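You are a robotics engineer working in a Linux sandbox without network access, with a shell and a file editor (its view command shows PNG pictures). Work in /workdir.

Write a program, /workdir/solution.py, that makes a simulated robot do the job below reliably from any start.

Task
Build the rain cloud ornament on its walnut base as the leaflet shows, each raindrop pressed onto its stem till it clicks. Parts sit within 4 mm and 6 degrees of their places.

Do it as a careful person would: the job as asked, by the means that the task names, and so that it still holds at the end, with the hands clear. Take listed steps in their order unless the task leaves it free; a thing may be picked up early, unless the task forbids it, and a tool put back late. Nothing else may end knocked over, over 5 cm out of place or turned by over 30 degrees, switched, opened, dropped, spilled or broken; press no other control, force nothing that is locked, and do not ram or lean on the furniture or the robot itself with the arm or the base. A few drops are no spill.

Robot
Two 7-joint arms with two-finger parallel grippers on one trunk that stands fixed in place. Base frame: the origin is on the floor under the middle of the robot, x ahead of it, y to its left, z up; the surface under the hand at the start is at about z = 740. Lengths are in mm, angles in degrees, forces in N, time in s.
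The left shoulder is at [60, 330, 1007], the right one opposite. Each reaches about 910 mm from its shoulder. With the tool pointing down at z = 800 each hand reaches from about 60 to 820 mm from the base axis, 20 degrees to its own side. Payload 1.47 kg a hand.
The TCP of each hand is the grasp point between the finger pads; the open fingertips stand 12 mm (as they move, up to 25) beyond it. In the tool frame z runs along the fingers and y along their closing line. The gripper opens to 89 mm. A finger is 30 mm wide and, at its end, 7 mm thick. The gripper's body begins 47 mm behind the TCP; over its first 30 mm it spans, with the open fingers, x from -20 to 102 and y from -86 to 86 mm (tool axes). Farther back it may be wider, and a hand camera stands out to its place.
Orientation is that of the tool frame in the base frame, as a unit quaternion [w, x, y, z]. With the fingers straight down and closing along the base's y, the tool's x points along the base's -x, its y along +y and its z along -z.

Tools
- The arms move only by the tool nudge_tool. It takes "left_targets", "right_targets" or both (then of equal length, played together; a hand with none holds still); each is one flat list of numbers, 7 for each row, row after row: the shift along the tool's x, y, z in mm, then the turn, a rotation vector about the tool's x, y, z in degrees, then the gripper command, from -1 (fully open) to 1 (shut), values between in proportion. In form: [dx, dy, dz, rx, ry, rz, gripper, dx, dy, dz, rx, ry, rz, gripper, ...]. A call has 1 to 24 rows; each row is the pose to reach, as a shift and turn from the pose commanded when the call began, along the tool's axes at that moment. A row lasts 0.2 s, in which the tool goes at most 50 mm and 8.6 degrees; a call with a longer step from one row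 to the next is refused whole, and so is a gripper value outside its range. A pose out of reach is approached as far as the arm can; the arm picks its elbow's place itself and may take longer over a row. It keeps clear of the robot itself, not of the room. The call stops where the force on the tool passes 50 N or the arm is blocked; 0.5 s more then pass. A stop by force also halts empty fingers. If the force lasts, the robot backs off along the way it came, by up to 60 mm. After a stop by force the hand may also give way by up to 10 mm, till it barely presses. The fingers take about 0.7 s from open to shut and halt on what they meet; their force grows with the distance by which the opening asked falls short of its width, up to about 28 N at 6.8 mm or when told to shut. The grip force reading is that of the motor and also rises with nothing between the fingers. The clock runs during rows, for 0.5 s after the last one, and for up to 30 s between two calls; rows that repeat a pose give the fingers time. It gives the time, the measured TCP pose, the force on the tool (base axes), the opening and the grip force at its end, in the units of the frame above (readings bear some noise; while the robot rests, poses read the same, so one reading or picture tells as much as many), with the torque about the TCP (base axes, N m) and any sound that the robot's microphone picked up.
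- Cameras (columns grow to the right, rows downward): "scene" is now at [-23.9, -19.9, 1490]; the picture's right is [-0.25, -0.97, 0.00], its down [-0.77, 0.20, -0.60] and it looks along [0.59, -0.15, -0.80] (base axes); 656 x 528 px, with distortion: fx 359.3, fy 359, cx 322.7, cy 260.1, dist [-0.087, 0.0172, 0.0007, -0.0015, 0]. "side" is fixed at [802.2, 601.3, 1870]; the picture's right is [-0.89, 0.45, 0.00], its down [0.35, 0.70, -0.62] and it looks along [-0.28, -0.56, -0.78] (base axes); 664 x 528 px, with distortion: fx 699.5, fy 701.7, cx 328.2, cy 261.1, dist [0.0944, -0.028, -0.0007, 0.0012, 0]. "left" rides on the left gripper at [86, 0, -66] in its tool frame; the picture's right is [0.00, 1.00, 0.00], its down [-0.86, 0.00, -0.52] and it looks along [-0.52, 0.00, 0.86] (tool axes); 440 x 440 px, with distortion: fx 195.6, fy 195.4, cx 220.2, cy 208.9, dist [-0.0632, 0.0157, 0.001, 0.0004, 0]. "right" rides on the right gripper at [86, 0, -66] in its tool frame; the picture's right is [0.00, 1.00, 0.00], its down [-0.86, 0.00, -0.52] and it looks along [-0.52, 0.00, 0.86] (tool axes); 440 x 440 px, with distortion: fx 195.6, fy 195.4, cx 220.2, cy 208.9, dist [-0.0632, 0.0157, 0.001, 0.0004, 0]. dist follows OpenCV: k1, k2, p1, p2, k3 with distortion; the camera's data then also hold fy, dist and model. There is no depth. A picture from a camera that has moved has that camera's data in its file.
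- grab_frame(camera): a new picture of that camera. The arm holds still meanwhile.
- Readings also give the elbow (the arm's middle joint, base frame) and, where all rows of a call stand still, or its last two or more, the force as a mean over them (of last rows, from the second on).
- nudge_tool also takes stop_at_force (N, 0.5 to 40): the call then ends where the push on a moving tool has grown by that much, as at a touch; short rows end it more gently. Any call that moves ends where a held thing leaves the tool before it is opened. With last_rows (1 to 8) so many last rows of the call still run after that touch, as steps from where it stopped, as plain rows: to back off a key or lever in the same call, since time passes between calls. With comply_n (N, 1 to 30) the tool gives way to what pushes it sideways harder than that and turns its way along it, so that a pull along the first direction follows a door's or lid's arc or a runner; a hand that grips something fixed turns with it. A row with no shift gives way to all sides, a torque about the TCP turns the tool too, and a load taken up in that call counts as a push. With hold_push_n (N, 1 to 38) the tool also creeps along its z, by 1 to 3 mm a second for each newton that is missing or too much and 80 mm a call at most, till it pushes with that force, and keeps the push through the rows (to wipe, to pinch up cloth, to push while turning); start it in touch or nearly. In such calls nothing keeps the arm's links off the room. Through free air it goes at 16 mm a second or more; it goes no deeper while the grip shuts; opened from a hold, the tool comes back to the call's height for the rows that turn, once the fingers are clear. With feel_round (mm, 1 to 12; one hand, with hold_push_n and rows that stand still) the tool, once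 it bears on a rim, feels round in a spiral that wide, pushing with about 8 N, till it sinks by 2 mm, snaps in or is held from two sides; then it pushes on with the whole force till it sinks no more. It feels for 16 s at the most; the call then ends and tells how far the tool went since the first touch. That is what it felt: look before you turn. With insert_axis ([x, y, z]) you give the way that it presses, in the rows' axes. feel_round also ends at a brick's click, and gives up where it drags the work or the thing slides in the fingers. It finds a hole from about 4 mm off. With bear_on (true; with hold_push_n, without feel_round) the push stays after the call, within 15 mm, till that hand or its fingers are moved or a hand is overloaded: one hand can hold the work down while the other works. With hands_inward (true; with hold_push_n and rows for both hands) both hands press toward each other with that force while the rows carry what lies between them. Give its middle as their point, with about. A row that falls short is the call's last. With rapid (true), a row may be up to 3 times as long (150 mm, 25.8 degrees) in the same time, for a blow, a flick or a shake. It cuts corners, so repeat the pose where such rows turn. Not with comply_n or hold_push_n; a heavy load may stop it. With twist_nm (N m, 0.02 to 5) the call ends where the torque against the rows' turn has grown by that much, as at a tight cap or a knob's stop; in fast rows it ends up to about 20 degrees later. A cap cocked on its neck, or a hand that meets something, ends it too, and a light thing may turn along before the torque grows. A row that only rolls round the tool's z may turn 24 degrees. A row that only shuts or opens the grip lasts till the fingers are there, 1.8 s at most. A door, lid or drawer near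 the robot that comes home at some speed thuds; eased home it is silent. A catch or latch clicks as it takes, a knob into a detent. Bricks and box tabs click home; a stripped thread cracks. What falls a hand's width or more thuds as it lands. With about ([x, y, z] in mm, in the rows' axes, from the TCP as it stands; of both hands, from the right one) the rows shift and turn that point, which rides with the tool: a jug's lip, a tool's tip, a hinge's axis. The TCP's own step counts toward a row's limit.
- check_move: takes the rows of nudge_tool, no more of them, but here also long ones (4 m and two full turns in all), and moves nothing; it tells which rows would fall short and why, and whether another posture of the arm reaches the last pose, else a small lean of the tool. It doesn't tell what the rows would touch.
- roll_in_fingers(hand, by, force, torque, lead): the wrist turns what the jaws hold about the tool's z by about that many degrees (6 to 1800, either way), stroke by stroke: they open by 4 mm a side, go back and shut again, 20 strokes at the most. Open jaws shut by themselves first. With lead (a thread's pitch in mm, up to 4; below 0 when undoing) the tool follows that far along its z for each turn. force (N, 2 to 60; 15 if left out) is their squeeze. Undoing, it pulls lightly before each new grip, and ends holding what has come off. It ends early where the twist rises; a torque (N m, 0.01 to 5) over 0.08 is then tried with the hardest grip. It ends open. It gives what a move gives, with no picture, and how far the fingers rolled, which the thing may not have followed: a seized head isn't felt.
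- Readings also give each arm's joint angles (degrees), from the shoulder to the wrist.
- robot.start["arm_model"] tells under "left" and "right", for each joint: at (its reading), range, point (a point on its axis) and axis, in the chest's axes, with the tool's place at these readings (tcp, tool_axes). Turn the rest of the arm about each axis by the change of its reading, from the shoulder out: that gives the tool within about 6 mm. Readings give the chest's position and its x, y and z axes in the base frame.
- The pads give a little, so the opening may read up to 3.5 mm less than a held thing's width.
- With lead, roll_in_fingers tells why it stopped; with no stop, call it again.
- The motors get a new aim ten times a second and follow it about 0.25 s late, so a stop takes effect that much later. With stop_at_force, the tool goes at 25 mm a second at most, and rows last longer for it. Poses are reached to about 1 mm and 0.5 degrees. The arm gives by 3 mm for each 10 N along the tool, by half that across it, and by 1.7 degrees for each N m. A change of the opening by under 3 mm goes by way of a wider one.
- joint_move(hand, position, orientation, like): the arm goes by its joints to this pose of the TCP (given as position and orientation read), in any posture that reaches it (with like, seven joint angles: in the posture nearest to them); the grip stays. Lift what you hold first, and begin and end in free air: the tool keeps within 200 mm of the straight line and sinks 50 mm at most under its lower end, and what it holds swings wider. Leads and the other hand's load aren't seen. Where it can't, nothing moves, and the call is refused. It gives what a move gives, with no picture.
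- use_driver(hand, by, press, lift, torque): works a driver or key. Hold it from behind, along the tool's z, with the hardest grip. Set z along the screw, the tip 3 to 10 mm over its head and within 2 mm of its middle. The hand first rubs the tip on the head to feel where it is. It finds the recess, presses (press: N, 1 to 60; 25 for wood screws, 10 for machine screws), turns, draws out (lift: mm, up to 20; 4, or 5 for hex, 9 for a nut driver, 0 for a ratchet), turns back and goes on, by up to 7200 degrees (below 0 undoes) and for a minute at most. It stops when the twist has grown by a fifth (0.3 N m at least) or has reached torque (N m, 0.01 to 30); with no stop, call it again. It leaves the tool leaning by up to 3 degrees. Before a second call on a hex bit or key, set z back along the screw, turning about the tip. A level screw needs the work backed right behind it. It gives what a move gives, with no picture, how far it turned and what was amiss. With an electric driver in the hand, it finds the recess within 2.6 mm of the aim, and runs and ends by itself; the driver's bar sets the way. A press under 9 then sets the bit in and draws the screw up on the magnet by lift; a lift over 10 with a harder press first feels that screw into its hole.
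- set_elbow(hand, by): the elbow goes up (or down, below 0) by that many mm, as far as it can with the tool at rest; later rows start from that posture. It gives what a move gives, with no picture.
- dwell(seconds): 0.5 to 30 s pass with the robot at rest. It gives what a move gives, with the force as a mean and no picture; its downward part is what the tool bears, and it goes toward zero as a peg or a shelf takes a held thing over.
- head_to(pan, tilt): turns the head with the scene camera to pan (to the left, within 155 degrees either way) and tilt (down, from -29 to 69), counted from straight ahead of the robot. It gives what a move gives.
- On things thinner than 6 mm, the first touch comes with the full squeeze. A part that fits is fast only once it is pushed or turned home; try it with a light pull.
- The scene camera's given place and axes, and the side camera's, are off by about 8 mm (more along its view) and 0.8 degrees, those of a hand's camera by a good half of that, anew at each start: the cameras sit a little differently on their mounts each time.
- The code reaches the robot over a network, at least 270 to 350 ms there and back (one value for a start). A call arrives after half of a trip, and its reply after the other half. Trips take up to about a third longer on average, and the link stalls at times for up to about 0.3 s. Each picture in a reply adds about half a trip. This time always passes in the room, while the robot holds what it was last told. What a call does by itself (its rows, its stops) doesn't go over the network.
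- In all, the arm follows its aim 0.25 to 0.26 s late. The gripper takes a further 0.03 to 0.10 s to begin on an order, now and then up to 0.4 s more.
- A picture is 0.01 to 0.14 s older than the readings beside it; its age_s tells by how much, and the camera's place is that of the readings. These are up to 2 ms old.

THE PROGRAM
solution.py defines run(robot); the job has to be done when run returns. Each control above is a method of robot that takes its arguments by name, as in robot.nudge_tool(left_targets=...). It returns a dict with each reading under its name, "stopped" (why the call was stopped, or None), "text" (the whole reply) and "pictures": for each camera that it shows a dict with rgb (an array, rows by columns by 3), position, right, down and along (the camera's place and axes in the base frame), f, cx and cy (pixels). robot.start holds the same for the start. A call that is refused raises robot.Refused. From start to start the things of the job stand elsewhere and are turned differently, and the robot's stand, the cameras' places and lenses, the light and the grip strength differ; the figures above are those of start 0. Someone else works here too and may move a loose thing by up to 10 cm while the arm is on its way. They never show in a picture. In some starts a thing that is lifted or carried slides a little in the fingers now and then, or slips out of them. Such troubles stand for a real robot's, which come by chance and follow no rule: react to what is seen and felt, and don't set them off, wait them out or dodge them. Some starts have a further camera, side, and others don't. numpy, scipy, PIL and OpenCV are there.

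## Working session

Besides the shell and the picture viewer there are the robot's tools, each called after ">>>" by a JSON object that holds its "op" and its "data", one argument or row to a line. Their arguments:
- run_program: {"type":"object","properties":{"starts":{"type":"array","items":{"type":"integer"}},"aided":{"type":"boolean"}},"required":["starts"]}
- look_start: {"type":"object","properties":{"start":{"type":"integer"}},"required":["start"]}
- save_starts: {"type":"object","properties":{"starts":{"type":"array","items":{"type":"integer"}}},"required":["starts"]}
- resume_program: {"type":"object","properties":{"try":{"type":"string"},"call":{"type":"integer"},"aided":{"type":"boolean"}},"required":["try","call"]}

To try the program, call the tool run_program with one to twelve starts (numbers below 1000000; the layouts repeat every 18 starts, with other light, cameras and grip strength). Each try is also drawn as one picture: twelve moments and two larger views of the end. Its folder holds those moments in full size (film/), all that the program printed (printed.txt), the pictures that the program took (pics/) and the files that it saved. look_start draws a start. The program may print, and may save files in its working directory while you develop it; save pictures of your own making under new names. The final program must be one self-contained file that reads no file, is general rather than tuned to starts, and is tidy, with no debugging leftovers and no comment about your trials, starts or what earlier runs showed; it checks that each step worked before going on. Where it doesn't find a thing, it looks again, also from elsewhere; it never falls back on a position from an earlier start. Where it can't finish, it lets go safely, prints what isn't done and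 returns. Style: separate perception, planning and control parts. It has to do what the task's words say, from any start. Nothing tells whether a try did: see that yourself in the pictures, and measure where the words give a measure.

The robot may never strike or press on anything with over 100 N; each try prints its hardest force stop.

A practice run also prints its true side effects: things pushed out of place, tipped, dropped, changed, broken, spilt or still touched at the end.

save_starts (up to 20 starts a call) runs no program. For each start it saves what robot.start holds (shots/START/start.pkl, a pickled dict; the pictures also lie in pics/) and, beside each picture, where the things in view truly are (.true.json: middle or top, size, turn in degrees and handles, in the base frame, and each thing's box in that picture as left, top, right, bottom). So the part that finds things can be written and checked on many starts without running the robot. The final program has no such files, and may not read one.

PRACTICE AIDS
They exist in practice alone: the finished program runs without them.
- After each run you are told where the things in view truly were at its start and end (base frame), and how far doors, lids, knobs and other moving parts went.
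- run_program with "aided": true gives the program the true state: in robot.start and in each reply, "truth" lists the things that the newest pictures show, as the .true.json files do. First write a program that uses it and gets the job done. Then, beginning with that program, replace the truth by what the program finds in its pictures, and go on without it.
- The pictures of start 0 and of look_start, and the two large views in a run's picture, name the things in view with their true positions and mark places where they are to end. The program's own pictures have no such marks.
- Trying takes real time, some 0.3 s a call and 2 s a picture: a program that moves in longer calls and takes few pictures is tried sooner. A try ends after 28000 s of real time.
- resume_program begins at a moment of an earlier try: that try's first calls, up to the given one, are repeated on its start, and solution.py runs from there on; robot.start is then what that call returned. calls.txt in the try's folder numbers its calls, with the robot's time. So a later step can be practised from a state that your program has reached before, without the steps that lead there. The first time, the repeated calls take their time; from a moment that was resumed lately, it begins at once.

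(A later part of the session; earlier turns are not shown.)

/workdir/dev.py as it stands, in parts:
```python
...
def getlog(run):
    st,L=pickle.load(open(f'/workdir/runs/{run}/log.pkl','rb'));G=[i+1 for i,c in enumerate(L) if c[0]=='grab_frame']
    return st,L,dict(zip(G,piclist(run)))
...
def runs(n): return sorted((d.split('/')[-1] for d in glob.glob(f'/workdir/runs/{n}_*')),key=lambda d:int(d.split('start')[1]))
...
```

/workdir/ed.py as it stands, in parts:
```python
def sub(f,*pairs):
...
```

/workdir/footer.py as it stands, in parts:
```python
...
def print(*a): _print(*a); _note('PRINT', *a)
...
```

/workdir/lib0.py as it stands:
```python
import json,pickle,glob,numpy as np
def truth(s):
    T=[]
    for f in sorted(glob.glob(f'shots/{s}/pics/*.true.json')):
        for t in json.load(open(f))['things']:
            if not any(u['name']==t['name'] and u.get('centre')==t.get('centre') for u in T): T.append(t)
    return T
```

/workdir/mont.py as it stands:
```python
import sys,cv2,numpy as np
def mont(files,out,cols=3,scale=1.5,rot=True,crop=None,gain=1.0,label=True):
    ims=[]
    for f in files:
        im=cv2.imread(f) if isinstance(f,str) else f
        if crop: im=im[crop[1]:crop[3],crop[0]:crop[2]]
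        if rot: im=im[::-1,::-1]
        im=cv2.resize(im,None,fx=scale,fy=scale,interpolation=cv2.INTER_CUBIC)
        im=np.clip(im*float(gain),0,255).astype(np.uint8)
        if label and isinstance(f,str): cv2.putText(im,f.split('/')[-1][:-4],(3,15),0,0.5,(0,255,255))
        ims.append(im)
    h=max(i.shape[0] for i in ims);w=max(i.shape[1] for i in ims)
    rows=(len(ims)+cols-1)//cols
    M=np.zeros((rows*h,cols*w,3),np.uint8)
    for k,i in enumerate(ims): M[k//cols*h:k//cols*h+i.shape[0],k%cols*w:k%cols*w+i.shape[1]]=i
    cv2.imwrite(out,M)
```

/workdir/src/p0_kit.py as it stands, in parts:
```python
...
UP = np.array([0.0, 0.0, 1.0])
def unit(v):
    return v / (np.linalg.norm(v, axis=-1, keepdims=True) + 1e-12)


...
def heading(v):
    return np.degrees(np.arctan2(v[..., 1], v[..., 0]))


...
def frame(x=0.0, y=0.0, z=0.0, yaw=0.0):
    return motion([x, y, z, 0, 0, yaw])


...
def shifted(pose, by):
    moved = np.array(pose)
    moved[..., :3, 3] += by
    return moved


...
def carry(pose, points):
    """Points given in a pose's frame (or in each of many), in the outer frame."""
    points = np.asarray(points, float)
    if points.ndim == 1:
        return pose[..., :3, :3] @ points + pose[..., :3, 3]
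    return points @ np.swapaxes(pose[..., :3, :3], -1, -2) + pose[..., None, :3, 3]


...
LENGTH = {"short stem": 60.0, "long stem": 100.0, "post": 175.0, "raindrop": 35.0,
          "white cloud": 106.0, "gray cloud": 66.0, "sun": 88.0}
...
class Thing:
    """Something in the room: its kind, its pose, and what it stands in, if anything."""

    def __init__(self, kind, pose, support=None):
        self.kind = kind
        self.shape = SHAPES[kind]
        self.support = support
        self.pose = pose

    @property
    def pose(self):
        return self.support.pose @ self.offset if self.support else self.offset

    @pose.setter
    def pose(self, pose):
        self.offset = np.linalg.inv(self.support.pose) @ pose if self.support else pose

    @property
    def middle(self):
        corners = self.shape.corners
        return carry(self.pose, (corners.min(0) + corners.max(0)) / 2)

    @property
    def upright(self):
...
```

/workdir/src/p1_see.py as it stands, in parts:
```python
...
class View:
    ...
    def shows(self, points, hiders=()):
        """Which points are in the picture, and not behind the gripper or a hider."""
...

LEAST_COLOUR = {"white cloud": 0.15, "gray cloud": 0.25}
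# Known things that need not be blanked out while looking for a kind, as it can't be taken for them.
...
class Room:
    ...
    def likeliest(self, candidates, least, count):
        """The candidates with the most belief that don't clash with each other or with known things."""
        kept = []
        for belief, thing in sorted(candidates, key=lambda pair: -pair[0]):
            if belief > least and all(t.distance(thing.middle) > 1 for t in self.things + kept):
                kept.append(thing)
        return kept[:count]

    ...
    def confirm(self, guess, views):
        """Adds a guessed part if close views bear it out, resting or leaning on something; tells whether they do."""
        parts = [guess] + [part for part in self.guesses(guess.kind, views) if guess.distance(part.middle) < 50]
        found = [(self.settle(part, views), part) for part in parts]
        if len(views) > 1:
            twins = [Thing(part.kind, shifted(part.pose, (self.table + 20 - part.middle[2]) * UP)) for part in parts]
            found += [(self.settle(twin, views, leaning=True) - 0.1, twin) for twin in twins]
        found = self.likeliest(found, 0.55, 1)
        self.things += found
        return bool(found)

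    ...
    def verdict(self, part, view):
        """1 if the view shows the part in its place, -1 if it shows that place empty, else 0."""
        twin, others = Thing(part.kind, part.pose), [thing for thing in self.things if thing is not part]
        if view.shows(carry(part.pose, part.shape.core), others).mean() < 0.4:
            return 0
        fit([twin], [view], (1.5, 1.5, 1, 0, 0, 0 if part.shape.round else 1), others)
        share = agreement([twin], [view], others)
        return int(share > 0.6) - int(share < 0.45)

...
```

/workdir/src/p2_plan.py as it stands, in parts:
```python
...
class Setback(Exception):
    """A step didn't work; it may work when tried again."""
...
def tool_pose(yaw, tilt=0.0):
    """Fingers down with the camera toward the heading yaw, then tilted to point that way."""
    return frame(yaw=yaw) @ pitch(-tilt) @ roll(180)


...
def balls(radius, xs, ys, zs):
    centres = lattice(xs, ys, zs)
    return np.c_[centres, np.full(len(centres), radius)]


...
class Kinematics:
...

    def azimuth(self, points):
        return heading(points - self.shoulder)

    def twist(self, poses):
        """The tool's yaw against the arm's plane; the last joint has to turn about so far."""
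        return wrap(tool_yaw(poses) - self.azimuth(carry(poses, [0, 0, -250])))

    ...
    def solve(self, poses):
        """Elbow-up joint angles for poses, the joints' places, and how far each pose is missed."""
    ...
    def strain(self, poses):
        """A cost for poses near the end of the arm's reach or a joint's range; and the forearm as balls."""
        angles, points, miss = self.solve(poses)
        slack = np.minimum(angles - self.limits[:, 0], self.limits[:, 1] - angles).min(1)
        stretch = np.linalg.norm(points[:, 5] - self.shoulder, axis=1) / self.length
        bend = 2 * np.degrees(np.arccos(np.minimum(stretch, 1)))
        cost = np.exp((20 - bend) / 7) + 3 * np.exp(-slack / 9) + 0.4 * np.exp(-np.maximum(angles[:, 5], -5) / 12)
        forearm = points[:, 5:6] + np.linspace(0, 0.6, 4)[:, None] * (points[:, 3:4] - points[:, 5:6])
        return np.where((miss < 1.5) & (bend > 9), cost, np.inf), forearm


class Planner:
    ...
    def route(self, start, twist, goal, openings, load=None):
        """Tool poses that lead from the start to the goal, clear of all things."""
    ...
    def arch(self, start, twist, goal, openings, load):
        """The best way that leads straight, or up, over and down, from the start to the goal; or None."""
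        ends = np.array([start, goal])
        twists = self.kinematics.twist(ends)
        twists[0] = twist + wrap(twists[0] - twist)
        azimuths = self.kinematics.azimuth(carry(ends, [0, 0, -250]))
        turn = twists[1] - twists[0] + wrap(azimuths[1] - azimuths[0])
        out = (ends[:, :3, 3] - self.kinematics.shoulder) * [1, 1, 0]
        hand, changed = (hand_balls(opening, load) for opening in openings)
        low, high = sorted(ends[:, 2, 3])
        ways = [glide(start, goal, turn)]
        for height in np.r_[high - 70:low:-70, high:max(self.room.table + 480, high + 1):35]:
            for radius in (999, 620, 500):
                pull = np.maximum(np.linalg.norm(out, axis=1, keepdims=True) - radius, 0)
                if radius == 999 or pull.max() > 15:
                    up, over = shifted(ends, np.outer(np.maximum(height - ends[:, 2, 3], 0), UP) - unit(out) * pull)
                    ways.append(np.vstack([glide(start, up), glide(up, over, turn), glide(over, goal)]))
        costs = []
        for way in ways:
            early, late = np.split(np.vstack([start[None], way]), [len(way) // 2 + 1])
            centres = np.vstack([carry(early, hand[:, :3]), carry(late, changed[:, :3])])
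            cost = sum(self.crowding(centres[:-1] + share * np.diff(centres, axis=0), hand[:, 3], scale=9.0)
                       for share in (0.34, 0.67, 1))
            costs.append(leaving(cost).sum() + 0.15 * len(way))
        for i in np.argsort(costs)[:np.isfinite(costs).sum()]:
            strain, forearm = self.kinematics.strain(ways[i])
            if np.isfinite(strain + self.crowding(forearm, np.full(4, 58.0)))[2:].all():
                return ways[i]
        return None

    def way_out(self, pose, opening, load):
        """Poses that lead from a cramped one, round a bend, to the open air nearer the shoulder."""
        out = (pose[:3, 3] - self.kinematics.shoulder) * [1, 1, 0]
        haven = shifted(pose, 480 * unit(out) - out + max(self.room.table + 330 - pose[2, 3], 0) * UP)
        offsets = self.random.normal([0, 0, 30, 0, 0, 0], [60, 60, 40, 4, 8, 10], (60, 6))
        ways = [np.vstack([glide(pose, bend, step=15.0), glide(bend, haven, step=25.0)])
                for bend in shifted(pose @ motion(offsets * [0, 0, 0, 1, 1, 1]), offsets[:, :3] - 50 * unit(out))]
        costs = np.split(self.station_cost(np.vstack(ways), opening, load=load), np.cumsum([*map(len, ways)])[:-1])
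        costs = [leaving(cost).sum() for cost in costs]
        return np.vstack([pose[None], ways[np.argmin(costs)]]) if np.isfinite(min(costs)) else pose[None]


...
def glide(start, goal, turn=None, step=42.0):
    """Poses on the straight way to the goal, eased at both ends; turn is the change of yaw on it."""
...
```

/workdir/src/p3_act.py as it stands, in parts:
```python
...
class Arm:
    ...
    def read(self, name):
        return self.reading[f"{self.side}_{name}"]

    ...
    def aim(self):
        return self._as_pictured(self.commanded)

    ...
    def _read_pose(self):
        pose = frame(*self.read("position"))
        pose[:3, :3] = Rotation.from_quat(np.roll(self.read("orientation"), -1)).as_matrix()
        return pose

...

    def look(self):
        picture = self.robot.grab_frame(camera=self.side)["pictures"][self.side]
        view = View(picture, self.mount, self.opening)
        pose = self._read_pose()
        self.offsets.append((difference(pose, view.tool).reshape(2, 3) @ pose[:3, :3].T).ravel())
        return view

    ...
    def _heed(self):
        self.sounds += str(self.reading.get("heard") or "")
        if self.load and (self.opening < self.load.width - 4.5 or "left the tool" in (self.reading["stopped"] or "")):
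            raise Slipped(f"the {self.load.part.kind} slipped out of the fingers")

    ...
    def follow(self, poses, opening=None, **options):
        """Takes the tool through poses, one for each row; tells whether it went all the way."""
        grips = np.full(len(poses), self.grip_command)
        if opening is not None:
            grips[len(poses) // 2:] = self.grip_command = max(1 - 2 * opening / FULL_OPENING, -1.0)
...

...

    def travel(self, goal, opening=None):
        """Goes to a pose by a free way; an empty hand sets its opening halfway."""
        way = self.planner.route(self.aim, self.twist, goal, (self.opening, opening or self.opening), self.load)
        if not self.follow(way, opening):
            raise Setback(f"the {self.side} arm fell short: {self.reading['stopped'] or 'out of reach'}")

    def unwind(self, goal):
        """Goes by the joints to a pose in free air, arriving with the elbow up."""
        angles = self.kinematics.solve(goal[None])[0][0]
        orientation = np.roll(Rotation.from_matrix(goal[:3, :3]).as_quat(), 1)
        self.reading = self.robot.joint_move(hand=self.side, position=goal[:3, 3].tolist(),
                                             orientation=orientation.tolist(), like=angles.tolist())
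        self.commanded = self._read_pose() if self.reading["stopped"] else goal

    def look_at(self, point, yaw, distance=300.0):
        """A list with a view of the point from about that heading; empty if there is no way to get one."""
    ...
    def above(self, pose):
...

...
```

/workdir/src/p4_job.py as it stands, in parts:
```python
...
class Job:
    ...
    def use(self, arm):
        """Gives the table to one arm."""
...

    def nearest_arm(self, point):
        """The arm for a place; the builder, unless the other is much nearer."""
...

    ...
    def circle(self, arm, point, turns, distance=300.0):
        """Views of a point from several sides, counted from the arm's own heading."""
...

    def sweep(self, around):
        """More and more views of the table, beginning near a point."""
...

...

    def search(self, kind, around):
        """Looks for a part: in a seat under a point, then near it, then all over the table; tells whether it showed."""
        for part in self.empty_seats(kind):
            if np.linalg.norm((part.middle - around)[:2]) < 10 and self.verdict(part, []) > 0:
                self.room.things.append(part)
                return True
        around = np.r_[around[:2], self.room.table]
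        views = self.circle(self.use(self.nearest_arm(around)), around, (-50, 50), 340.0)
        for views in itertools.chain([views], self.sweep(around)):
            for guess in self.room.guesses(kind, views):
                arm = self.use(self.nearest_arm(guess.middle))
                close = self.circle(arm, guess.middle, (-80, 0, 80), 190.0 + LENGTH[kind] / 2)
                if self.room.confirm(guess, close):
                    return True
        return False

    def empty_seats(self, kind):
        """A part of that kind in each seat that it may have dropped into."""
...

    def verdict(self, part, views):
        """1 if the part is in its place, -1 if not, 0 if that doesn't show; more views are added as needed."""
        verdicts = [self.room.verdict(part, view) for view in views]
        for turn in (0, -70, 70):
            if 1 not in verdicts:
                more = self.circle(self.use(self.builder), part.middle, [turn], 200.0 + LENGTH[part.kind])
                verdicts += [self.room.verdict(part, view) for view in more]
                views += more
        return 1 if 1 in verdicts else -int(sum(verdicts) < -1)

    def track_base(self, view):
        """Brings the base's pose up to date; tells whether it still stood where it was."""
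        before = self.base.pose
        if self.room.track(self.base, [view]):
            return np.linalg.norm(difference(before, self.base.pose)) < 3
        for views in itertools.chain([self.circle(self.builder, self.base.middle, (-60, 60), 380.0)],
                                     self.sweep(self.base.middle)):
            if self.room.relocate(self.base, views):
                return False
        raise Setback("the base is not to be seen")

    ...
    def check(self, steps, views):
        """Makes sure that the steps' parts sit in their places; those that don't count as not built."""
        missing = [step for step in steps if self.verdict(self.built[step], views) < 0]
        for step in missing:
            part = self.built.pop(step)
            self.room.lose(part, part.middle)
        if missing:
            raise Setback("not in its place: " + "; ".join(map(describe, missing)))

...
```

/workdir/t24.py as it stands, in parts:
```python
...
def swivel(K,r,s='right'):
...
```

```bash
cd /workdir; cat t24.py; python t24.py 011 | tail -30; cat dev.py; cat mock.py | head -120
```

```text
from dev import *
def swivel(K,r,s='right'):
    _,p,_=K.forward(np.array([r[s+'_joint angles']]));p=p[0];ax=unit(p[5]-p[1]);e=p[3]-p[1];e-=ax*(e@ax);u=unit(UP-ax*ax[2])
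    return np.degrees(np.arctan2(np.cross(u,e)@ax,u@e)),p
if __name__=='__main__':
  for run in sum((runs(a) for a in sys.argv[1:]),[]):
    st,L,P=getlog(run)
    class Rb: start=st;Refused=KeyError
    K=Job(Rb).arms[1].kinematics;R=[r for n,k,r in L[12:] if 'right_position' in r]
    S=np.array([swivel(K,r)[0] for r in R]);J=np.array([r['right_joint angles'] for r in R]);E=np.array([r['right_elbow'] for r in R])
    print(run,'sw',np.int32(np.quantile(S,[0,.5,1])),'J',np.int32(J.min(0)),np.int32(J.max(0)),'Ez',int(E[:,2].min()),'Ey',int(E[:,1].max()))
011_start0 sw [-8  0 21] J [ -36  -43  -38   58  -43   28 -135] [ 38  55  29 156  29  93 110] Ez 1131 Ey -150
011_start2 sw [-19  24  46] J [ -98  -29  -26   55  -70   29 -135] [ 27  63 106 152  27 107 120] Ez 1113 Ey -209
011_start4 sw [-17  20  44] J [ -86  -30  -40   53  -69   30 -134] [ 27  69 124 144  34  92 118] Ez 1074 Ey -192
011_start6 sw [-10   0  16] J [ -43  -35  -28   47  -45   28 -133] [ 30  56  25 149  34  96 108] Ez 1126 Ey -188
011_start8 sw [-25   3  72] J [ -41  -54  -52   56  -42   18 -128] [ 46  51  30 146  46 108 105] Ez 1149 Ey -176
011_start9 sw [-48   0  70] J [ -16  -62 -136   51  -67   29 -121] [139  63   8 162  82 107 146] Ez 1113 Ey -100
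011_start10 sw [-9  1 16] J [ -36  -46  -44   58  -26   30 -134] [ 43  63  15 158  30  92 142] Ez 1092 Ey -180
011_start12 sw [-69   6  70] J [-163  -74  -16   53  -62   33 -135] [ 27  68 137 142  86 110 120] Ez 1075 Ey -97
011_start13 sw [-75 -23  46] J [-151  -75  -10   45  -55   31 -143] [ 28  63 149 146  97 124 108] Ez 1037 Ey -85
011_start14 sw [-29   4  32] J [ -54  -28  -43   50  -52   24 -146] [ 36  58  64 148  41  91 114] Ez 1126 Ey -171
011_start15 sw [-29  24  49] J [-115  -34  -34   53  -70   28 -139] [ 27  63 122 153  34 105 120] Ez 1110 Ey -177
011_start17 sw [-13  12  27] J [ -85  -25  -34   40  -72   17 -135] [ 43  67  61 144 119 116 120] Ez 1074 Ey -173
import glob,pickle,sys,time,json
exec(''.join(open(f).read() for f in sorted(glob.glob('/workdir/src/p*.py'))))
from mont import mont
np.set_printoptions(suppress=True,linewidth=200,precision=2)
NAME={'walnut base':'base','brass post':'post','small gray cloud':'gray cloud'}
STARTS=(0,1,3,4,5,7,9,10,11,12,16,17)
def load(d):
    S=pickle.load(open(f'/workdir/runs/{d}/shots.pkl','rb'));M={c:Mount() for c in('left','right','scene','side')};V=[]
    for p in S:
        c=p['cam'];v=View(p,M[c],p['read'].get(c+'_gripper_width'));v.tag=p['tag'];v.cam=c;v.truth=p['truth'];V.append(v)
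    return V,M
def true_things(tr):
    out=[Thing(NAME.get(t['name'],t['name']),frame(*t['centre'][:2],t['foot_top_z'][0],t['yaw'])) for t in tr]
    P=[t for t in out if t.kind=='post']
    if len(P)==2: out.append(Thing('rack',frame(P[0].pose[0,3]-22,(P[0].pose[1,3]+P[1].pose[1,3])/2,740,-90)))
    for t in list(out):
        if t.kind=='sun': out.append(Thing('holder',frame(t.pose[0,3],t.pose[1,3]+45,740,-90)))
    return out
def start_truth(s):
    from lib0 import truth
    return true_things(truth(s%18))
def desc(t): return np.r_[t.pose[:3,3],heading(t.pose[:3,0])].round(1)
def draw(v,things,hiders=(),s=2,crop=None,gain=1.3):
    im=np.clip(cv2.resize(v.rgb[...,::-1]*(0.6+0.4*v.clear[...,None]).astype(np.float32),None,fx=s,fy=s,interpolation=cv2.INTER_CUBIC)*gain,0,255).astype(np.uint8)
    for t in things:
        _,px,n=visible_edges(t,t.pose,v,hiders);o,f=find_edges(v,px,n,2.5)
        for p,g in zip(px,f&(abs(o)<.75)): cv2.circle(im,tuple(np.int32(np.round((p+.5)*s-.5))),1 if s>1.5 else 0,(0,255,0) if g else (0,0,255),-1)
    if crop:
        c=np.int32(v.project(things[0].middle)*s);im=cv2.getRectSubPix(im,(crop,crop),(float(c[0]),float(c[1])))
    return im
def pic(run,n,mount,opening=89):
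    f=glob.glob(f'/workdir/runs/{run}/pics/{n:03d}_*.png')[0];p=json.load(open(f[:-3]+'json'));p['rgb']=cv2.imread(f)[...,::-1]
    return View(p,mount,opening)
def piclist(run): return sorted((int(f.split('/')[-1].split('_')[0]),f.split('_')[-1][:-4]) for f in glob.glob(f'/workdir/runs/{run}/pics/*.png') if not f.split('/')[-1].startswith('000'))
def survey(run):
    P=piclist(run);M={c:Mount() for c in('left','right','scene')}
    k=next(i for i in range(4,len(P)) if P[i-1][1]=='left' and P[i][1]=='right')
    V={c:[pic(run,n,M[c],None if c=='scene' else 89) for n,cc in P[:k] if cc==c] for c in M}
    own,other,ov=V['right'],V['left'],V['scene'][0];room=Room();first=other[:2]+own[:2]
    room.discover_leaflets(ov,first);base=spot('base',first,740,room.things)[0]
    fit([base], own, (30, 30, 3, 0, 0, 10), (), WIDE_SEARCH, mount=M['right']);room.table=base.pose[2,3];room.things.append(base)
    for kind in CONTENTS: room.discover_fixture(kind,own)
    base.pose=base.pose@frame(yaw=90+90*plate_side(base,own,room.things))
    fit(room.of("base", "rack", "post"), other, FIXED, room.things, WIDE_SEARCH, mount=M['left']);views=own+other
    for l in room.of('leaflet'): fit([l], views, ON_TABLE, room.things, WIDE_SEARCH)
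    room.discover("white cloud", views, 1);room.discover("raindrop", views, 5)
    room.clutter = Clutter(views, room.things, room.table)
    return room,M,views,ov
def plan_img(room,s=0.6):
    im=np.full((int(850*s),int(1400*s),3),60,np.uint8);P=lambda p:np.int32(np.c_[(700-p[:,1])*s,(1000-p[:,0])*s])
    c=lattice(AREA_X,AREA_Y,[745]);c=c[room.clutter.distance(c)<0.5]
    for p,z in zip(P(c),c[:,-1]): cv2.rectangle(im,tuple(p-1),tuple(p+1),(0,int(np.clip(z-740,0,255)),200),-1)
    for t in room.things: cv2.polylines(im,[cv2.convexHull(P(carry(t.pose,t.shape.corners)))],True,(255,255,255))
    return im
def rp(r,s='right'):
    p=frame(*r[s+'_position']);p[:3,:3]=Rotation.from_quat(np.roll(r[s+'_orientation'],-1)).as_matrix();return p
@functools.cache
def getlog(run):
    st,L=pickle.load(open(f'/workdir/runs/{run}/log.pkl','rb'));G=[i+1 for i,c in enumerate(L) if c[0]=='grab_frame']
    return st,L,dict(zip(G,piclist(run)))
def at(run,call):
    """view and room as they were at that grab_frame call"""
    st,L,P=getlog(run);r=L[call-1][2];M=Mount();op,M.error,T=r['extra'];v=pic(run,P[call][0],M,op);v.truth=r.get('truth');v.load=r.get('load');v.opening=op;v.cam=P[call][1]
    room=Room();room.things=[Thing(k,p) for k,p in T];room.table=room.of('base')[0].pose[2,3] if room.of('base') else 740.
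    return v,room
def notes(run,*keys): return [(int(l.split()[0]),l.split(None,2)[2].strip()) for l in open(f'/workdir/runs/{run}/notes.txt') if len(l.split())>2 and l.split()[2] in keys]
def runs(n): return sorted((d.split('/')[-1] for d in glob.glob(f'/workdir/runs/{n}_*')),key=lambda d:int(d.split('start')[1]))
import re
def vec(s,i=0): return np.array(re.findall(r'\[(.*?)\]',s)[i].replace(',',' ').split(),float)
def job_at(run,call):
    st,L,P=getlog(run)
    class Rb: start=st;Refused=KeyError
    J=Job(Rb);R=J.room;R.__dict__.update(survey(run)[0].__dict__);R.things=at(run,max(c for c in P if c<=call))[1].things;J.base=R.of('base')[0]
    for t in R.things:
        for f in R.of('rack','holder'):
            if t.kind in LENGTH and t.upright and f.distance(t.pose[:3,3])<0: t.put(t.pose,f)
    for s in STEPS:
        try: g,sup=J.goal(s)
        except KeyError: break
        for t in R.of(s[0]):
            if np.linalg.norm(t.pose[:3,3]-g[:3,3])<5: J.built[s]=t;t.put(t.pose,sup)
    return J
tl=lambda p:f'{wrap(tool_yaw(p)):.0f}/{np.degrees(np.arcsin(p[2,0])):.0f}'
"""Crude kinematic stand-in with a flat renderer, to catch crashes. usage: mock.py start [slip_at_carry ...]"""
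import sys,pickle,numpy as np,cv2
src=open('/workdir/solution.py').read();exec(src)
from lib0 import truth
s0=int(sys.argv[1]);SLIP=[int(a) for a in sys.argv[2:]]
COL={'base':(105,80,67),'rack':(190,160,115),'holder':(190,160,115),'leaflet':(200,200,200),'white cloud':(200,200,200),'gray cloud':(70,70,70),'sun':(170,130,25),'post':(120,90,35),'raindrop':(35,70,140),'short stem':(175,175,175),'long stem':(175,175,175)}
class Rb:
    replay=True
    class Refused(Exception): pass
    def __init__(s):
        s.start=pickle.load(open(f'shots/{s0}/start.pkl','rb'));s.t=0;s.P={};s.w={};s.held={};s.n=0
        for h in('left','right'): s.P[h]=shifted(tool_pose(180),s.start[h+'_position']);s.w[h]=89.;s.held[h]=None
        T=[Thing(_NAME.get(t['name'],t['name']),frame(*t['centre'][:2],t['foot_top_z'][0],t['yaw'])) for t in truth(s0)]
        P=[t for t in T if t.kind=='post'];u=[t for t in T if t.kind=='sun'][0]
        s.T=T+[Thing('rack',frame(P[0].pose[0,3]-22,(P[0].pose[1,3]+P[1].pose[1,3])/2,740,-90)),Thing('holder',frame(u.pose[0,3],u.pose[1,3]+45,740,-90)),Thing('leaflet',frame(830,-100,740,-90)),Thing('leaflet',frame(810,500,740,-90))]
        s.K={h:Kinematics(s.start['arm_model'][h],frame(0,0,1007)) for h in s.P}
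    def rep(s,stop=None,**k):
        r=dict(stopped=stop,time_s=s.t,**k)
        for h,P in s.P.items(): r.update({h+'_position':P[:3,3].tolist(),h+'_orientation':np.roll(Rotation.from_matrix(P[:3,:3]).as_quat(),1).tolist(),h+'_gripper_width':s.w[h],h+'_grip_force':0,h+'_contact_force':[0,0,0],h+'_mean force':[0,0,0],h+'_joint angles':[0,0,0,0,0,0,-s.K[h].sense*s.K[h].twist(P)],h+'_elbow':[0,0,0]})
        return r
    def dwell(s,seconds): s.t+=seconds;return s.rep()
    def joint_move(s,hand,position,orientation,like=None):
        s.P[hand]=frame(*position);s.P[hand][:3,:3]=Rotation.from_quat(np.roll(orientation,-1)).as_matrix();s.t+=3;return s.rep()
    def head_to(s,**k): return s.rep()
    def check_move(s,**k): return {}
    def nudge_tool(s,**k):
        h='left' if 'left_targets' in k else 'right';rows=np.reshape(k[h+'_targets'],(-1,7));P0=s.P[h];s.t+=.8
        assert len(rows)<=24 and abs(rows[:,6]).max()<=1
        for r in rows:
            P=P0@motion(r[:6]);d=difference(s.P[h],P);assert np.linalg.norm(d[:3])<=50 and np.linalg.norm(d[3:])<=8.6,d
            down=P[2,3]<s.P[h][2,3]-.1;s.P[h]=P;s.t+=.2;w=(1-r[6])*44.5
            if s.held[h]:
                t,g=s.held[h];t.pose=P@g
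                if w>s.w[h]+1: s.held[h]=None;s.w[h]=w
                elif s.n in SLIP and len(rows)>9 and (r==rows[len(rows)//2]).all():
                    SLIP.remove(s.n);s.held[h]=None;s.w[h]=0.
                    while True:
                        t.pose=frame(*(t.middle[:2]*.5+[220,-80]+np.random.normal(0,60,2)),740,np.random.uniform(0,360))@stances(t.kind)[int(t.kind in('raindrop','white cloud'))]
                        if all(u is t or u.distance(carry(t.pose,t.shape.core)).min()>15 for u in s.T): break
                    return s.rep('the held thing left the tool',heard='thud')
                elif down and 'stop_at_force' in k:
                    z=carry(t.pose,t.shape.corners)[:,2].min();fl=740
                    for u in s.T:
                        q=local(u.pose,t.pose[:3,3])
                        if u is t or abs(q[1])>4 or abs(q[0])>(4 if u.shape.round else 115): continue
                        fl=max(fl,{'base':903 if t.kind=='white cloud' else 748,'short stem':799,'long stem':839,'white cloud':969,'rack':745,'holder':746}.get(u.kind,0))
                    if z<fl: s.P[h]=raised(P,fl-z);t.pose=s.P[h]@g;return s.rep("the force on the tool changed by as much as was asked; row's line",**({'heard':'snap'} if fl in(799,839) else {}))
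            else:
                w0=s.w[h];s.w[h]=w
                if w<1:
                    for t in s.T:
                        pts=carry(P,lattice(np.arange(-15,16,2),np.arange(-w0/2,w0/2+.1,.5),np.arange(0,25,2)))
                        if t.kind in LENGTH and (m:=t.shape.contains(local(t.pose,pts))).any():
                            y=local(P,pts[m])[:,1];s.w[h]=np.ptp(y)+.3;s.held[h]=(t,frame(y=-(y.min()+y.max())/2)@np.linalg.inv(P)@t.pose);s.n+=1
        return s.rep()
    def grab_frame(s,camera):
        C=s.P[camera]@CAMERA_ON_TOOL if camera in s.P else frame(-24,-20,1490,-15)@pitch(138)@frame(yaw=-90);H,Wd=s.start['pictures'][camera]['rgb'].shape[:2];p=dict(s.start['pictures'][camera],position=C[:3,3],right=C[:3,0],down=C[:3,1],along=C[:3,2]);v=View(p,Mount());im=np.full((3*H,3*Wd,3),120,np.uint8);F=[]
        def face(t,pts,c,key=0):
            W=carry(t.pose,pts)
            if unit(local(C,W))[:,2].min()>.3: F.append((key if t.kind in('base','rack','holder','leaflet') else 5000-np.linalg.norm(W.mean(0)-C[:3,3]),v.project(W),c,t.shape.round))
        for t in s.T:
            sh=t.shape;c=np.array(COL[t.kind],float)
            if sh.round: face(t,sh.corners,c);continue
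            e=local(t.pose@sh.stance,C[:3,3]);o=sh.outline if len(sh.outline)>4 else np.vstack([np.linspace(a,b,12,endpoint=False) for a,b in zip(sh.outline,np.roll(sh.outline,-1,0))])
            for a,b in zip(o,np.roll(o,-1,0)):
                if (e[0]-a[0])*(b[1]-a[1])-(e[1]-a[1])*(b[0]-a[0])>0: face(t,carry(sh.stance,[[*a,-sh.half],[*b,-sh.half],[*b,sh.half],[*a,sh.half]]),c*(.75 if len(sh.outline)==4 else 1.15))
                if abs(e[2])>sh.half: z=np.sign(e[2])*sh.half;face(t,carry(sh.stance,[[*a,z],[*b,z],[*o.mean(0),z]]),c,1)
            if t.kind=='base':
                for r,_ in sh.openings: face(t,r,c*.1,2)
                if e[1]<-48: face(t,np.array([[-40,-48,6],[40,-48,6],[40,-48,20],[-40,-48,20]]),np.array(COL['post'],float),2)
        for _,px,c,hull in sorted(F,key=lambda f:f[0]):
            q=np.int32(np.round((px*3+1)*8));cv2.fillPoly(im,[cv2.convexHull(q) if hull else q],c.tolist(),shift=3)
        p['rgb']=cv2.GaussianBlur(cv2.resize(im,(Wd,H),interpolation=cv2.INTER_AREA),(0,0),.6);return dict(stopped=None,pictures={camera:p})
np.random.seed(s0);r=Rb();run(r);open('/tmp/notes.txt','w').write('\n'.join(_R.notes)+'\n')
```

```bash
cd /workdir; cat > t29.py <<'E'
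from t24 import *
run=sys.argv[1]
st,L,P=getlog(run)
class Rb: start=st;Refused=KeyError
K=Job(Rb).arms[1].kinematics;last=0
print(K.limits.tolist(),K.shoulder,K.length)
for i,(n,k,r) in enumerate(L):
    if 'right_position' in r:
        s,p=swivel(K,r)
        if abs(s-last)>12: print(i+1,n[:5],len(k.get('right_targets',[]))//7,int(s),np.int32(r['right_joint angles']),np.int32(r['right_position']),'wr',np.int32(p[5]-p[1]));last=s
E
python t29.py 011_start13
```

```text
[[-175.0, 175.0], [-116.0, 118.0], [-175.0, 175.0], [-3.0, 181.0], [-175.0, 175.0], [-95.0, 178.0], [-175.0, 175.0]] [  60.23 -329.98 1007.  ] 648.837403447149
1 nudge 1 39 [  56  -43  -31  124  -21   94 -148] [ 356 -295 1100] wr [231  -4 339]
3 joint 0 0 [-63 -16  -1 109   0  88  -4] [ 219 -680 1119] wr [ 128 -282  359]
36 nudge 22 21 [-20  20  68  95 -25  73  52] [ 508  -10 1032] wr [370 260 264]
37 nudge 6 34 [  4  49  47  79 -44  63  59] [596  51 851] wr [467 316  84]
68 nudge 16 14 [-15  24  36 113 -39  50 104] [ 581 -203  838] wr [434 127  74]
97 nudge 22 31 [-21  32  62  83 -28  81 -32] [ 581  -94 1013] wr [465 184 253]
98 nudge 13 45 [  8  58  55  56 -52  84 -82] [639  29 904] wr [511 322 144]
105 nudge 16 32 [-29  37  60 102 -42  67 -44] [ 578 -169  869] wr [466 138 114]
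143 nudge 14 19 [-108   19   97  145  -29   41  -47] [ 432 -393  826] wr [299 -80  67]
150 nudge 16 -27 [-114  -34  128  104   32   57  -90] [ 578 -131  851] wr [441 200  90]
203 nudge 20 -43 [-106  -50  120   72   14   67 -109] [639  -7 965] wr [426 374 159]
225 nudge 16 -67 [-118  -65  101   59   92   91   95] [642 106 964] wr [508 307 167]
232 nudge 22 -54 [-130  -52   98  104   74   97   40] [ 580 -320  885] wr [471 -63 120]
240 nudge 12 -70 [-151  -69  100   62   67   91   70] [ 719 -402  893] wr [595 -32 133]
289 nudge 20 -13 [-97 -19  25 109   8  88 -13] [ 220 -678 1120] wr [ 139 -275  359]
```

```bash
cd /workdir; cat > t30.py <<'E'
from t24 import *
for run in runs('011')+runs('012'):
    st,L,P=getlog(run)
    class Rb: start=st;Refused=KeyError
    A=Job(Rb).arms;c=0
    for i,(n,k,r) in enumerate(L):
        if isinstance(r,str): print(run,i+1,'REFUSED',r[:80]);continue
        s=r.get('stopped') or ' '.join(a for a in r if 'out of reach' in a or 'fell' in a)
        if s and 'as much as' not in s and 'left the tool' not in s and c<3:
            h='left' if 'left_targets' in k else 'right';K=A[h=='right'].kinematics;sw,p=swivel(K,r,h);c+=1
            print(run,i+1,h[0],s[:70],int(sw),np.int32(r[h+'_joint angles']),np.int32(r[h+'_position']),'wr',np.int32(p[5]-p[1]))
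E
python t30.py
```

```text
012_start0 87 r stopped in row 4 (right hand): it sank and bears again, or is held fro -3 [-11  -7  33 152 -11  44 138] [ 357 -251  806] wr [254 104  52]
012_start4 522 r stopped in row 3 (right hand): the arm was blocked; the commanded pose 63 [-165   68  131  155  -35   93   45] [ 201 -473  922] wr [ 100 -178  167]
012_start5 48 r stopped in row 4 (right hand): it sank and bears again, or is held fro 1 [ 11   3  22 142 -19  45 -41] [ 379 -159  806] wr [270 179  52]
012_start5 167 r stopped in row 4 (right hand): it sank and bears again, or is held fro 0 [ 26   1   4 134 -16  52 130] [ 420 -167  852] wr [304 178  97]
012_start5 526 r right hand out of reach, approached as far as the arm can -62 [-175  -51   87   85   52   99    6] [ 408 -743 1013] wr [ 338 -358  258]
012_start6 93 r stopped in row 4 (right hand): it sank and bears again, or is held fro 0 [ 60   0 -37 146 -10  39 -43] [ 400 -209  806] wr [284 116  51]
012_start6 261 r right hand out of reach, approached as far as the arm can -28 [-56 -68  18 172  18  94   2] [ 155 -368  886] wr [ 98 -49 136]
012_start6 265 r right hand out of reach, approached as far as the arm can -18 [-49 -67  10 167  12  98   9] [ 156 -367  920] wr [ 92 -53 171]
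012_start11 63 r stopped in row 4 (right hand): it sank and bears again, or is held fro 16 [-15  24  42 123 -49  39  95] [ 532 -140  803] wr [382 158  35]
012_start11 79 r stopped in row 4 (right hand): it sank and bears again, or is held fro 39 [-28  46  60 106 -67  58 -82] [ 605 -145  805] wr [457 153  39]
012_start11 96 r stopped in row 4 (right hand): it sank and bears again, or is held fro 6 [-13  11  32 130  13  35 101] [ 500 -142  835] wr [363 114  64]
012_start16 269 r right hand out of reach, approached as far as the arm can 171 [ -94 -115   -5  147   91  168  -63] [ 190  -41 1078] wr [-13 172 251]
012_start16 273 r right hand out of reach, approached as far as the arm can -162 [ -84 -115   14  129  129  145  -31] [ 250  111 1109] wr [ 65 281 261]
012_start16 277 r right hand out of reach, approached as far as the arm can -162 [ -84 -115   14  132  137  148  -32] [ 224  119 1120] wr [ 60 264 261]
```

```bash
cd /workdir; cat ed.py; cat > e8.py <<'E'
from ed import sub
sub('2','''        cost = np.exp((20 - bend) / 7) + 3 * np.exp(-slack / 9) + 0.4 * np.exp(-np.maximum(angles[:, 5], -5) / 12)
''','''        berth = np.minimum(np.linalg.norm(self.outward(points[:, 5]), axis=1), np.hypot(*points[:, 5, :2].T) - 80)
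        cost = np.exp((20 - bend) / 7) + 3 * np.exp(-slack / 9) + 0.4 * np.exp(-np.maximum(angles[:, 5], -5) / 12)
        cost += np.exp((200 - berth) / 25)
''',
'np.where((miss < 1.5) & (bend > 9), cost, np.inf)','np.where((miss < 1.5) & (bend > 9) & (berth > 160), cost, np.inf)',
'''"""A cost for poses near the end of the arm's reach or a joint's range; and the forearm as balls."""''',
'''"""A cost for poses near the trunk, the end of the reach or of a joint's range; and the forearm as balls."""''',
'''    def azimuth(self, points):
        return heading(points - self.shoulder)
''','''    def outward(self, points):
        return (points - self.shoulder) * [1, 1, 0]

    def azimuth(self, points):
        return heading(self.outward(points))
''',
'''        out = (ends[:, :3, 3] - self.kinematics.shoulder) * [1, 1, 0]
''','''        out = self.kinematics.outward(ends[:, :3, 3])
''',
'ways = [glide(start, goal, turn)]','ways = [self.swing(start, goal, turn)]',
'glide(up, over, turn), glide(over, goal)','self.swing(up, over, turn), glide(over, goal)',
'''    def way_out(self, pose, opening, load):
        """Poses that lead from a cramped one, round a bend, to the open air nearer the shoulder."""
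        out = (pose[:3, 3] - self.kinematics.shoulder) * [1, 1, 0]
''','''    def swing(self, start, goal, turn):
        """Like glide, but giving the shoulder a wide berth."""
        way = glide(start, goal, turn)
        out = self.kinematics.outward(way[:, :3, 3])
        i = np.linalg.norm(out, axis=1).argmin()
        if not 1 < i < len(way) - 3 or np.linalg.norm(out[i]) > 320:
            return way
        bend, share = shifted(way[i], 400 * unit(out[i]) - out[i]), (i + 1) / len(way)
        return np.vstack([glide(start, bend, share * turn), glide(bend, goal, (1 - share) * turn)])

    def aloft(self, pose):
        """A pose near the given one that is high above all things and easy to reach."""
        place = self.kinematics.shoulder + 400 * unit(self.kinematics.outward(pose[:3, 3]))
        yaw = self.kinematics.azimuth(place) + np.clip(self.kinematics.twist(pose), -120, 120)
        return shifted(tool_pose(yaw), [*place[:2], self.room.table + 420])

    def way_out(self, pose, opening, load):
        """Poses that lead from a cramped one, round a bend, to the open air nearer the shoulder."""
        out = self.kinematics.outward(pose[:3, 3])
''')
sub('3',('    def travel(self, goal, opening=None):','    def unwind(self, goal):'),'''    def travel(self, goal, opening=None):
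        """Goes to a pose by a free way; an empty hand sets its opening halfway."""
        if self.askew > (70 if self.load else 35):
            aloft = self.planner.aloft(self.aim)
            self._take_route(aloft)
            if self.above(aloft) > -80:
                self.unwind(aloft)
        if not self._take_route(goal, opening):
            raise Setback(f"the {self.side} arm fell short: {self.reading['stopped'] or 'out of reach'}")

    def _take_route(self, goal, opening=None):
        way = self.planner.route(self.aim, self.twist, goal, (self.opening, opening or self.opening), self.load)
        return self.follow(way, opening)

''',
'''    def look(self):
''','''    @property
    def askew(self):
        """How far the shoulder's joints have drifted from the elbow-up posture."""
        return abs(self.kinematics.solve(self.aim[None])[0][0] - self.read("joint angles"))[:3].max()

    def look(self):
''',
'''        self.commanded = self._read_pose() if self.reading["stopped"] else goal
''','''        self.commanded = self._read_pose() if self.reading["stopped"] else goal
        self._heed()
''')
sub('1','''        if view.shows(carry(part.pose, part.shape.core), others).mean() < 0.4:
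            return 0
''','''        edge_on = not part.shape.round and abs(unit(view.eye - part.middle) @ part.pose[:3, 1]) < 0.25
        if edge_on or view.shows(carry(part.pose, part.shape.core), others).mean() < 0.4:
            return 0
''',
'''            twins = [Thing(part.kind, shifted(part.pose, (self.table + 20 - part.middle[2]) * UP)) for part in parts]
''','''            twins = [Thing(part.kind, frame(*part.middle[:2], self.table + 20, yaw) @ shifted(part.pose, -part.middle))
                     for part in parts for yaw in range(0, 360, 360 if part.shape.round else 60)]
''',
'found = self.likeliest(found, 0.55, 1)','found = self.likeliest(found, 0.48 if guess.kind == "gray cloud" else 0.55, 1)',
'"gray cloud": 0.25}','"gray cloud": 0.15}')
sub('4',('    def search(self, kind, around):','        for views in itertools.chain([views], self.sweep(around)):'),'''    def search(self, kind, around):
        """Looks for a part near a point, in seats too, then all over the table; tells whether it showed."""
        around, views = np.r_[around[:2], self.room.table], []
        for part in self.empty_seats(kind):
            if np.linalg.norm((part.middle - around)[:2]) < 150 and self.verdict(part, views, 2) > 1:
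                self.room.things.append(part)
                return True
        views = self.circle(self.use(self.nearest_arm(around)), around, (-50, 50), 340.0)
''',
('    def verdict(self, part, views):','    def track_base'),'''    def verdict(self, part, views, enough=1):
        """How many more views show the part in its place than not; more views are added while that is in doubt."""
        votes = sum(self.room.verdict(part, view) for view in views)
        for turn in (0, -70, 70):
            if -3 < votes < enough:
                more = self.circle(self.use(self.builder), part.middle, [turn], 200.0 + LENGTH[part.kind])
                votes += sum(self.room.verdict(part, view) for view in more)
                views += more
        return votes

''',
'if self.verdict(self.built[step], views) < 0]','if self.verdict(self.built[step], views) < -1]')
E
python e8.py; cat t22.py
```

```text
def sub(f,*pairs):
    f='/workdir/src/'+{'0':'p0_kit','1':'p1_see','2':'p2_plan','3':'p3_act','4':'p4_job'}[f]+'.py' if len(f)==1 else f
    s=open(f).read()
    for a,b in zip(pairs[::2],pairs[1::2]):
        if isinstance(a,tuple):
            i=s.index(a[0]);j=s.index(a[1],i+1) if a[1] else len(s);s=s[:i]+b+s[j:]
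        else:
            assert s.count(a)==1,(f,a,s.count(a))
            s=s.replace(a,b)
    open(f,'w').write(s)
from dev import *
out=[]
for run in runs('011'):
    st,L,P=getlog(run)
    for c,l in notes(run,'SEATED'):
        v,room=at(run,c);base=room.of('base')[0]
        kind,x=eval(re.search(r'\(.*?\)',l).group());x=np.sign(x)*60 if abs(x)==62 else x;k=STEPS.index((kind,x))
        G=[]
        for i,(kk,xx) in enumerate(STEPS):
            z={'raindrop':8+(60 if xx in(0,72,-72) else 100)-9,'white cloud':163,'sun':163+66,'gray cloud':163+66}.get(kk,8)
            G.append(Thing(kk,base.pose@frame(xx,0,z)))
        room.things=[t for t in room.things if t.kind not in LENGTH or min(np.linalg.norm(t.pose[:3,3]-g.pose[:3,3]) for g in G)>5]+G[:k+1]
        for i in range(max(k-1,0),min(k+3,15)):
            t=G[i];others=[u for u in room.things if u is not t];vis=v.shows(carry(t.pose,t.shape.core),others).mean()
            if vis<.05: continue
            b=t.pose;fit([t],[v],(1.5,1.5,0,0,0,0 if t.shape.round else 1),room.things)
            out.append((t.kind,i<=k,i==k,vis,agreement([t],[v],room.things),colouring(t,[v],room.things),room.belief(t,[v]),np.linalg.norm(difference(b,t.pose)[:3]),run,c));t.pose=b
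pickle.dump(out,open('/tmp/conf.pkl','wb'))
for k in LENGTH:
    for name,f in(('just',lambda o:o[2]),('prev',lambda o:o[1] and not o[2]),('abs ',lambda o:not o[1])):
        a=np.array([o[3:8] for o in out if o[0]==k and f(o)])
        if len(a): print(k,name,len(a),*[n+str(np.quantile(a[:,j],[0,.1,.5,.9,1])) for j,n in enumerate(('vis','agr','col','bel'))][0:])
```

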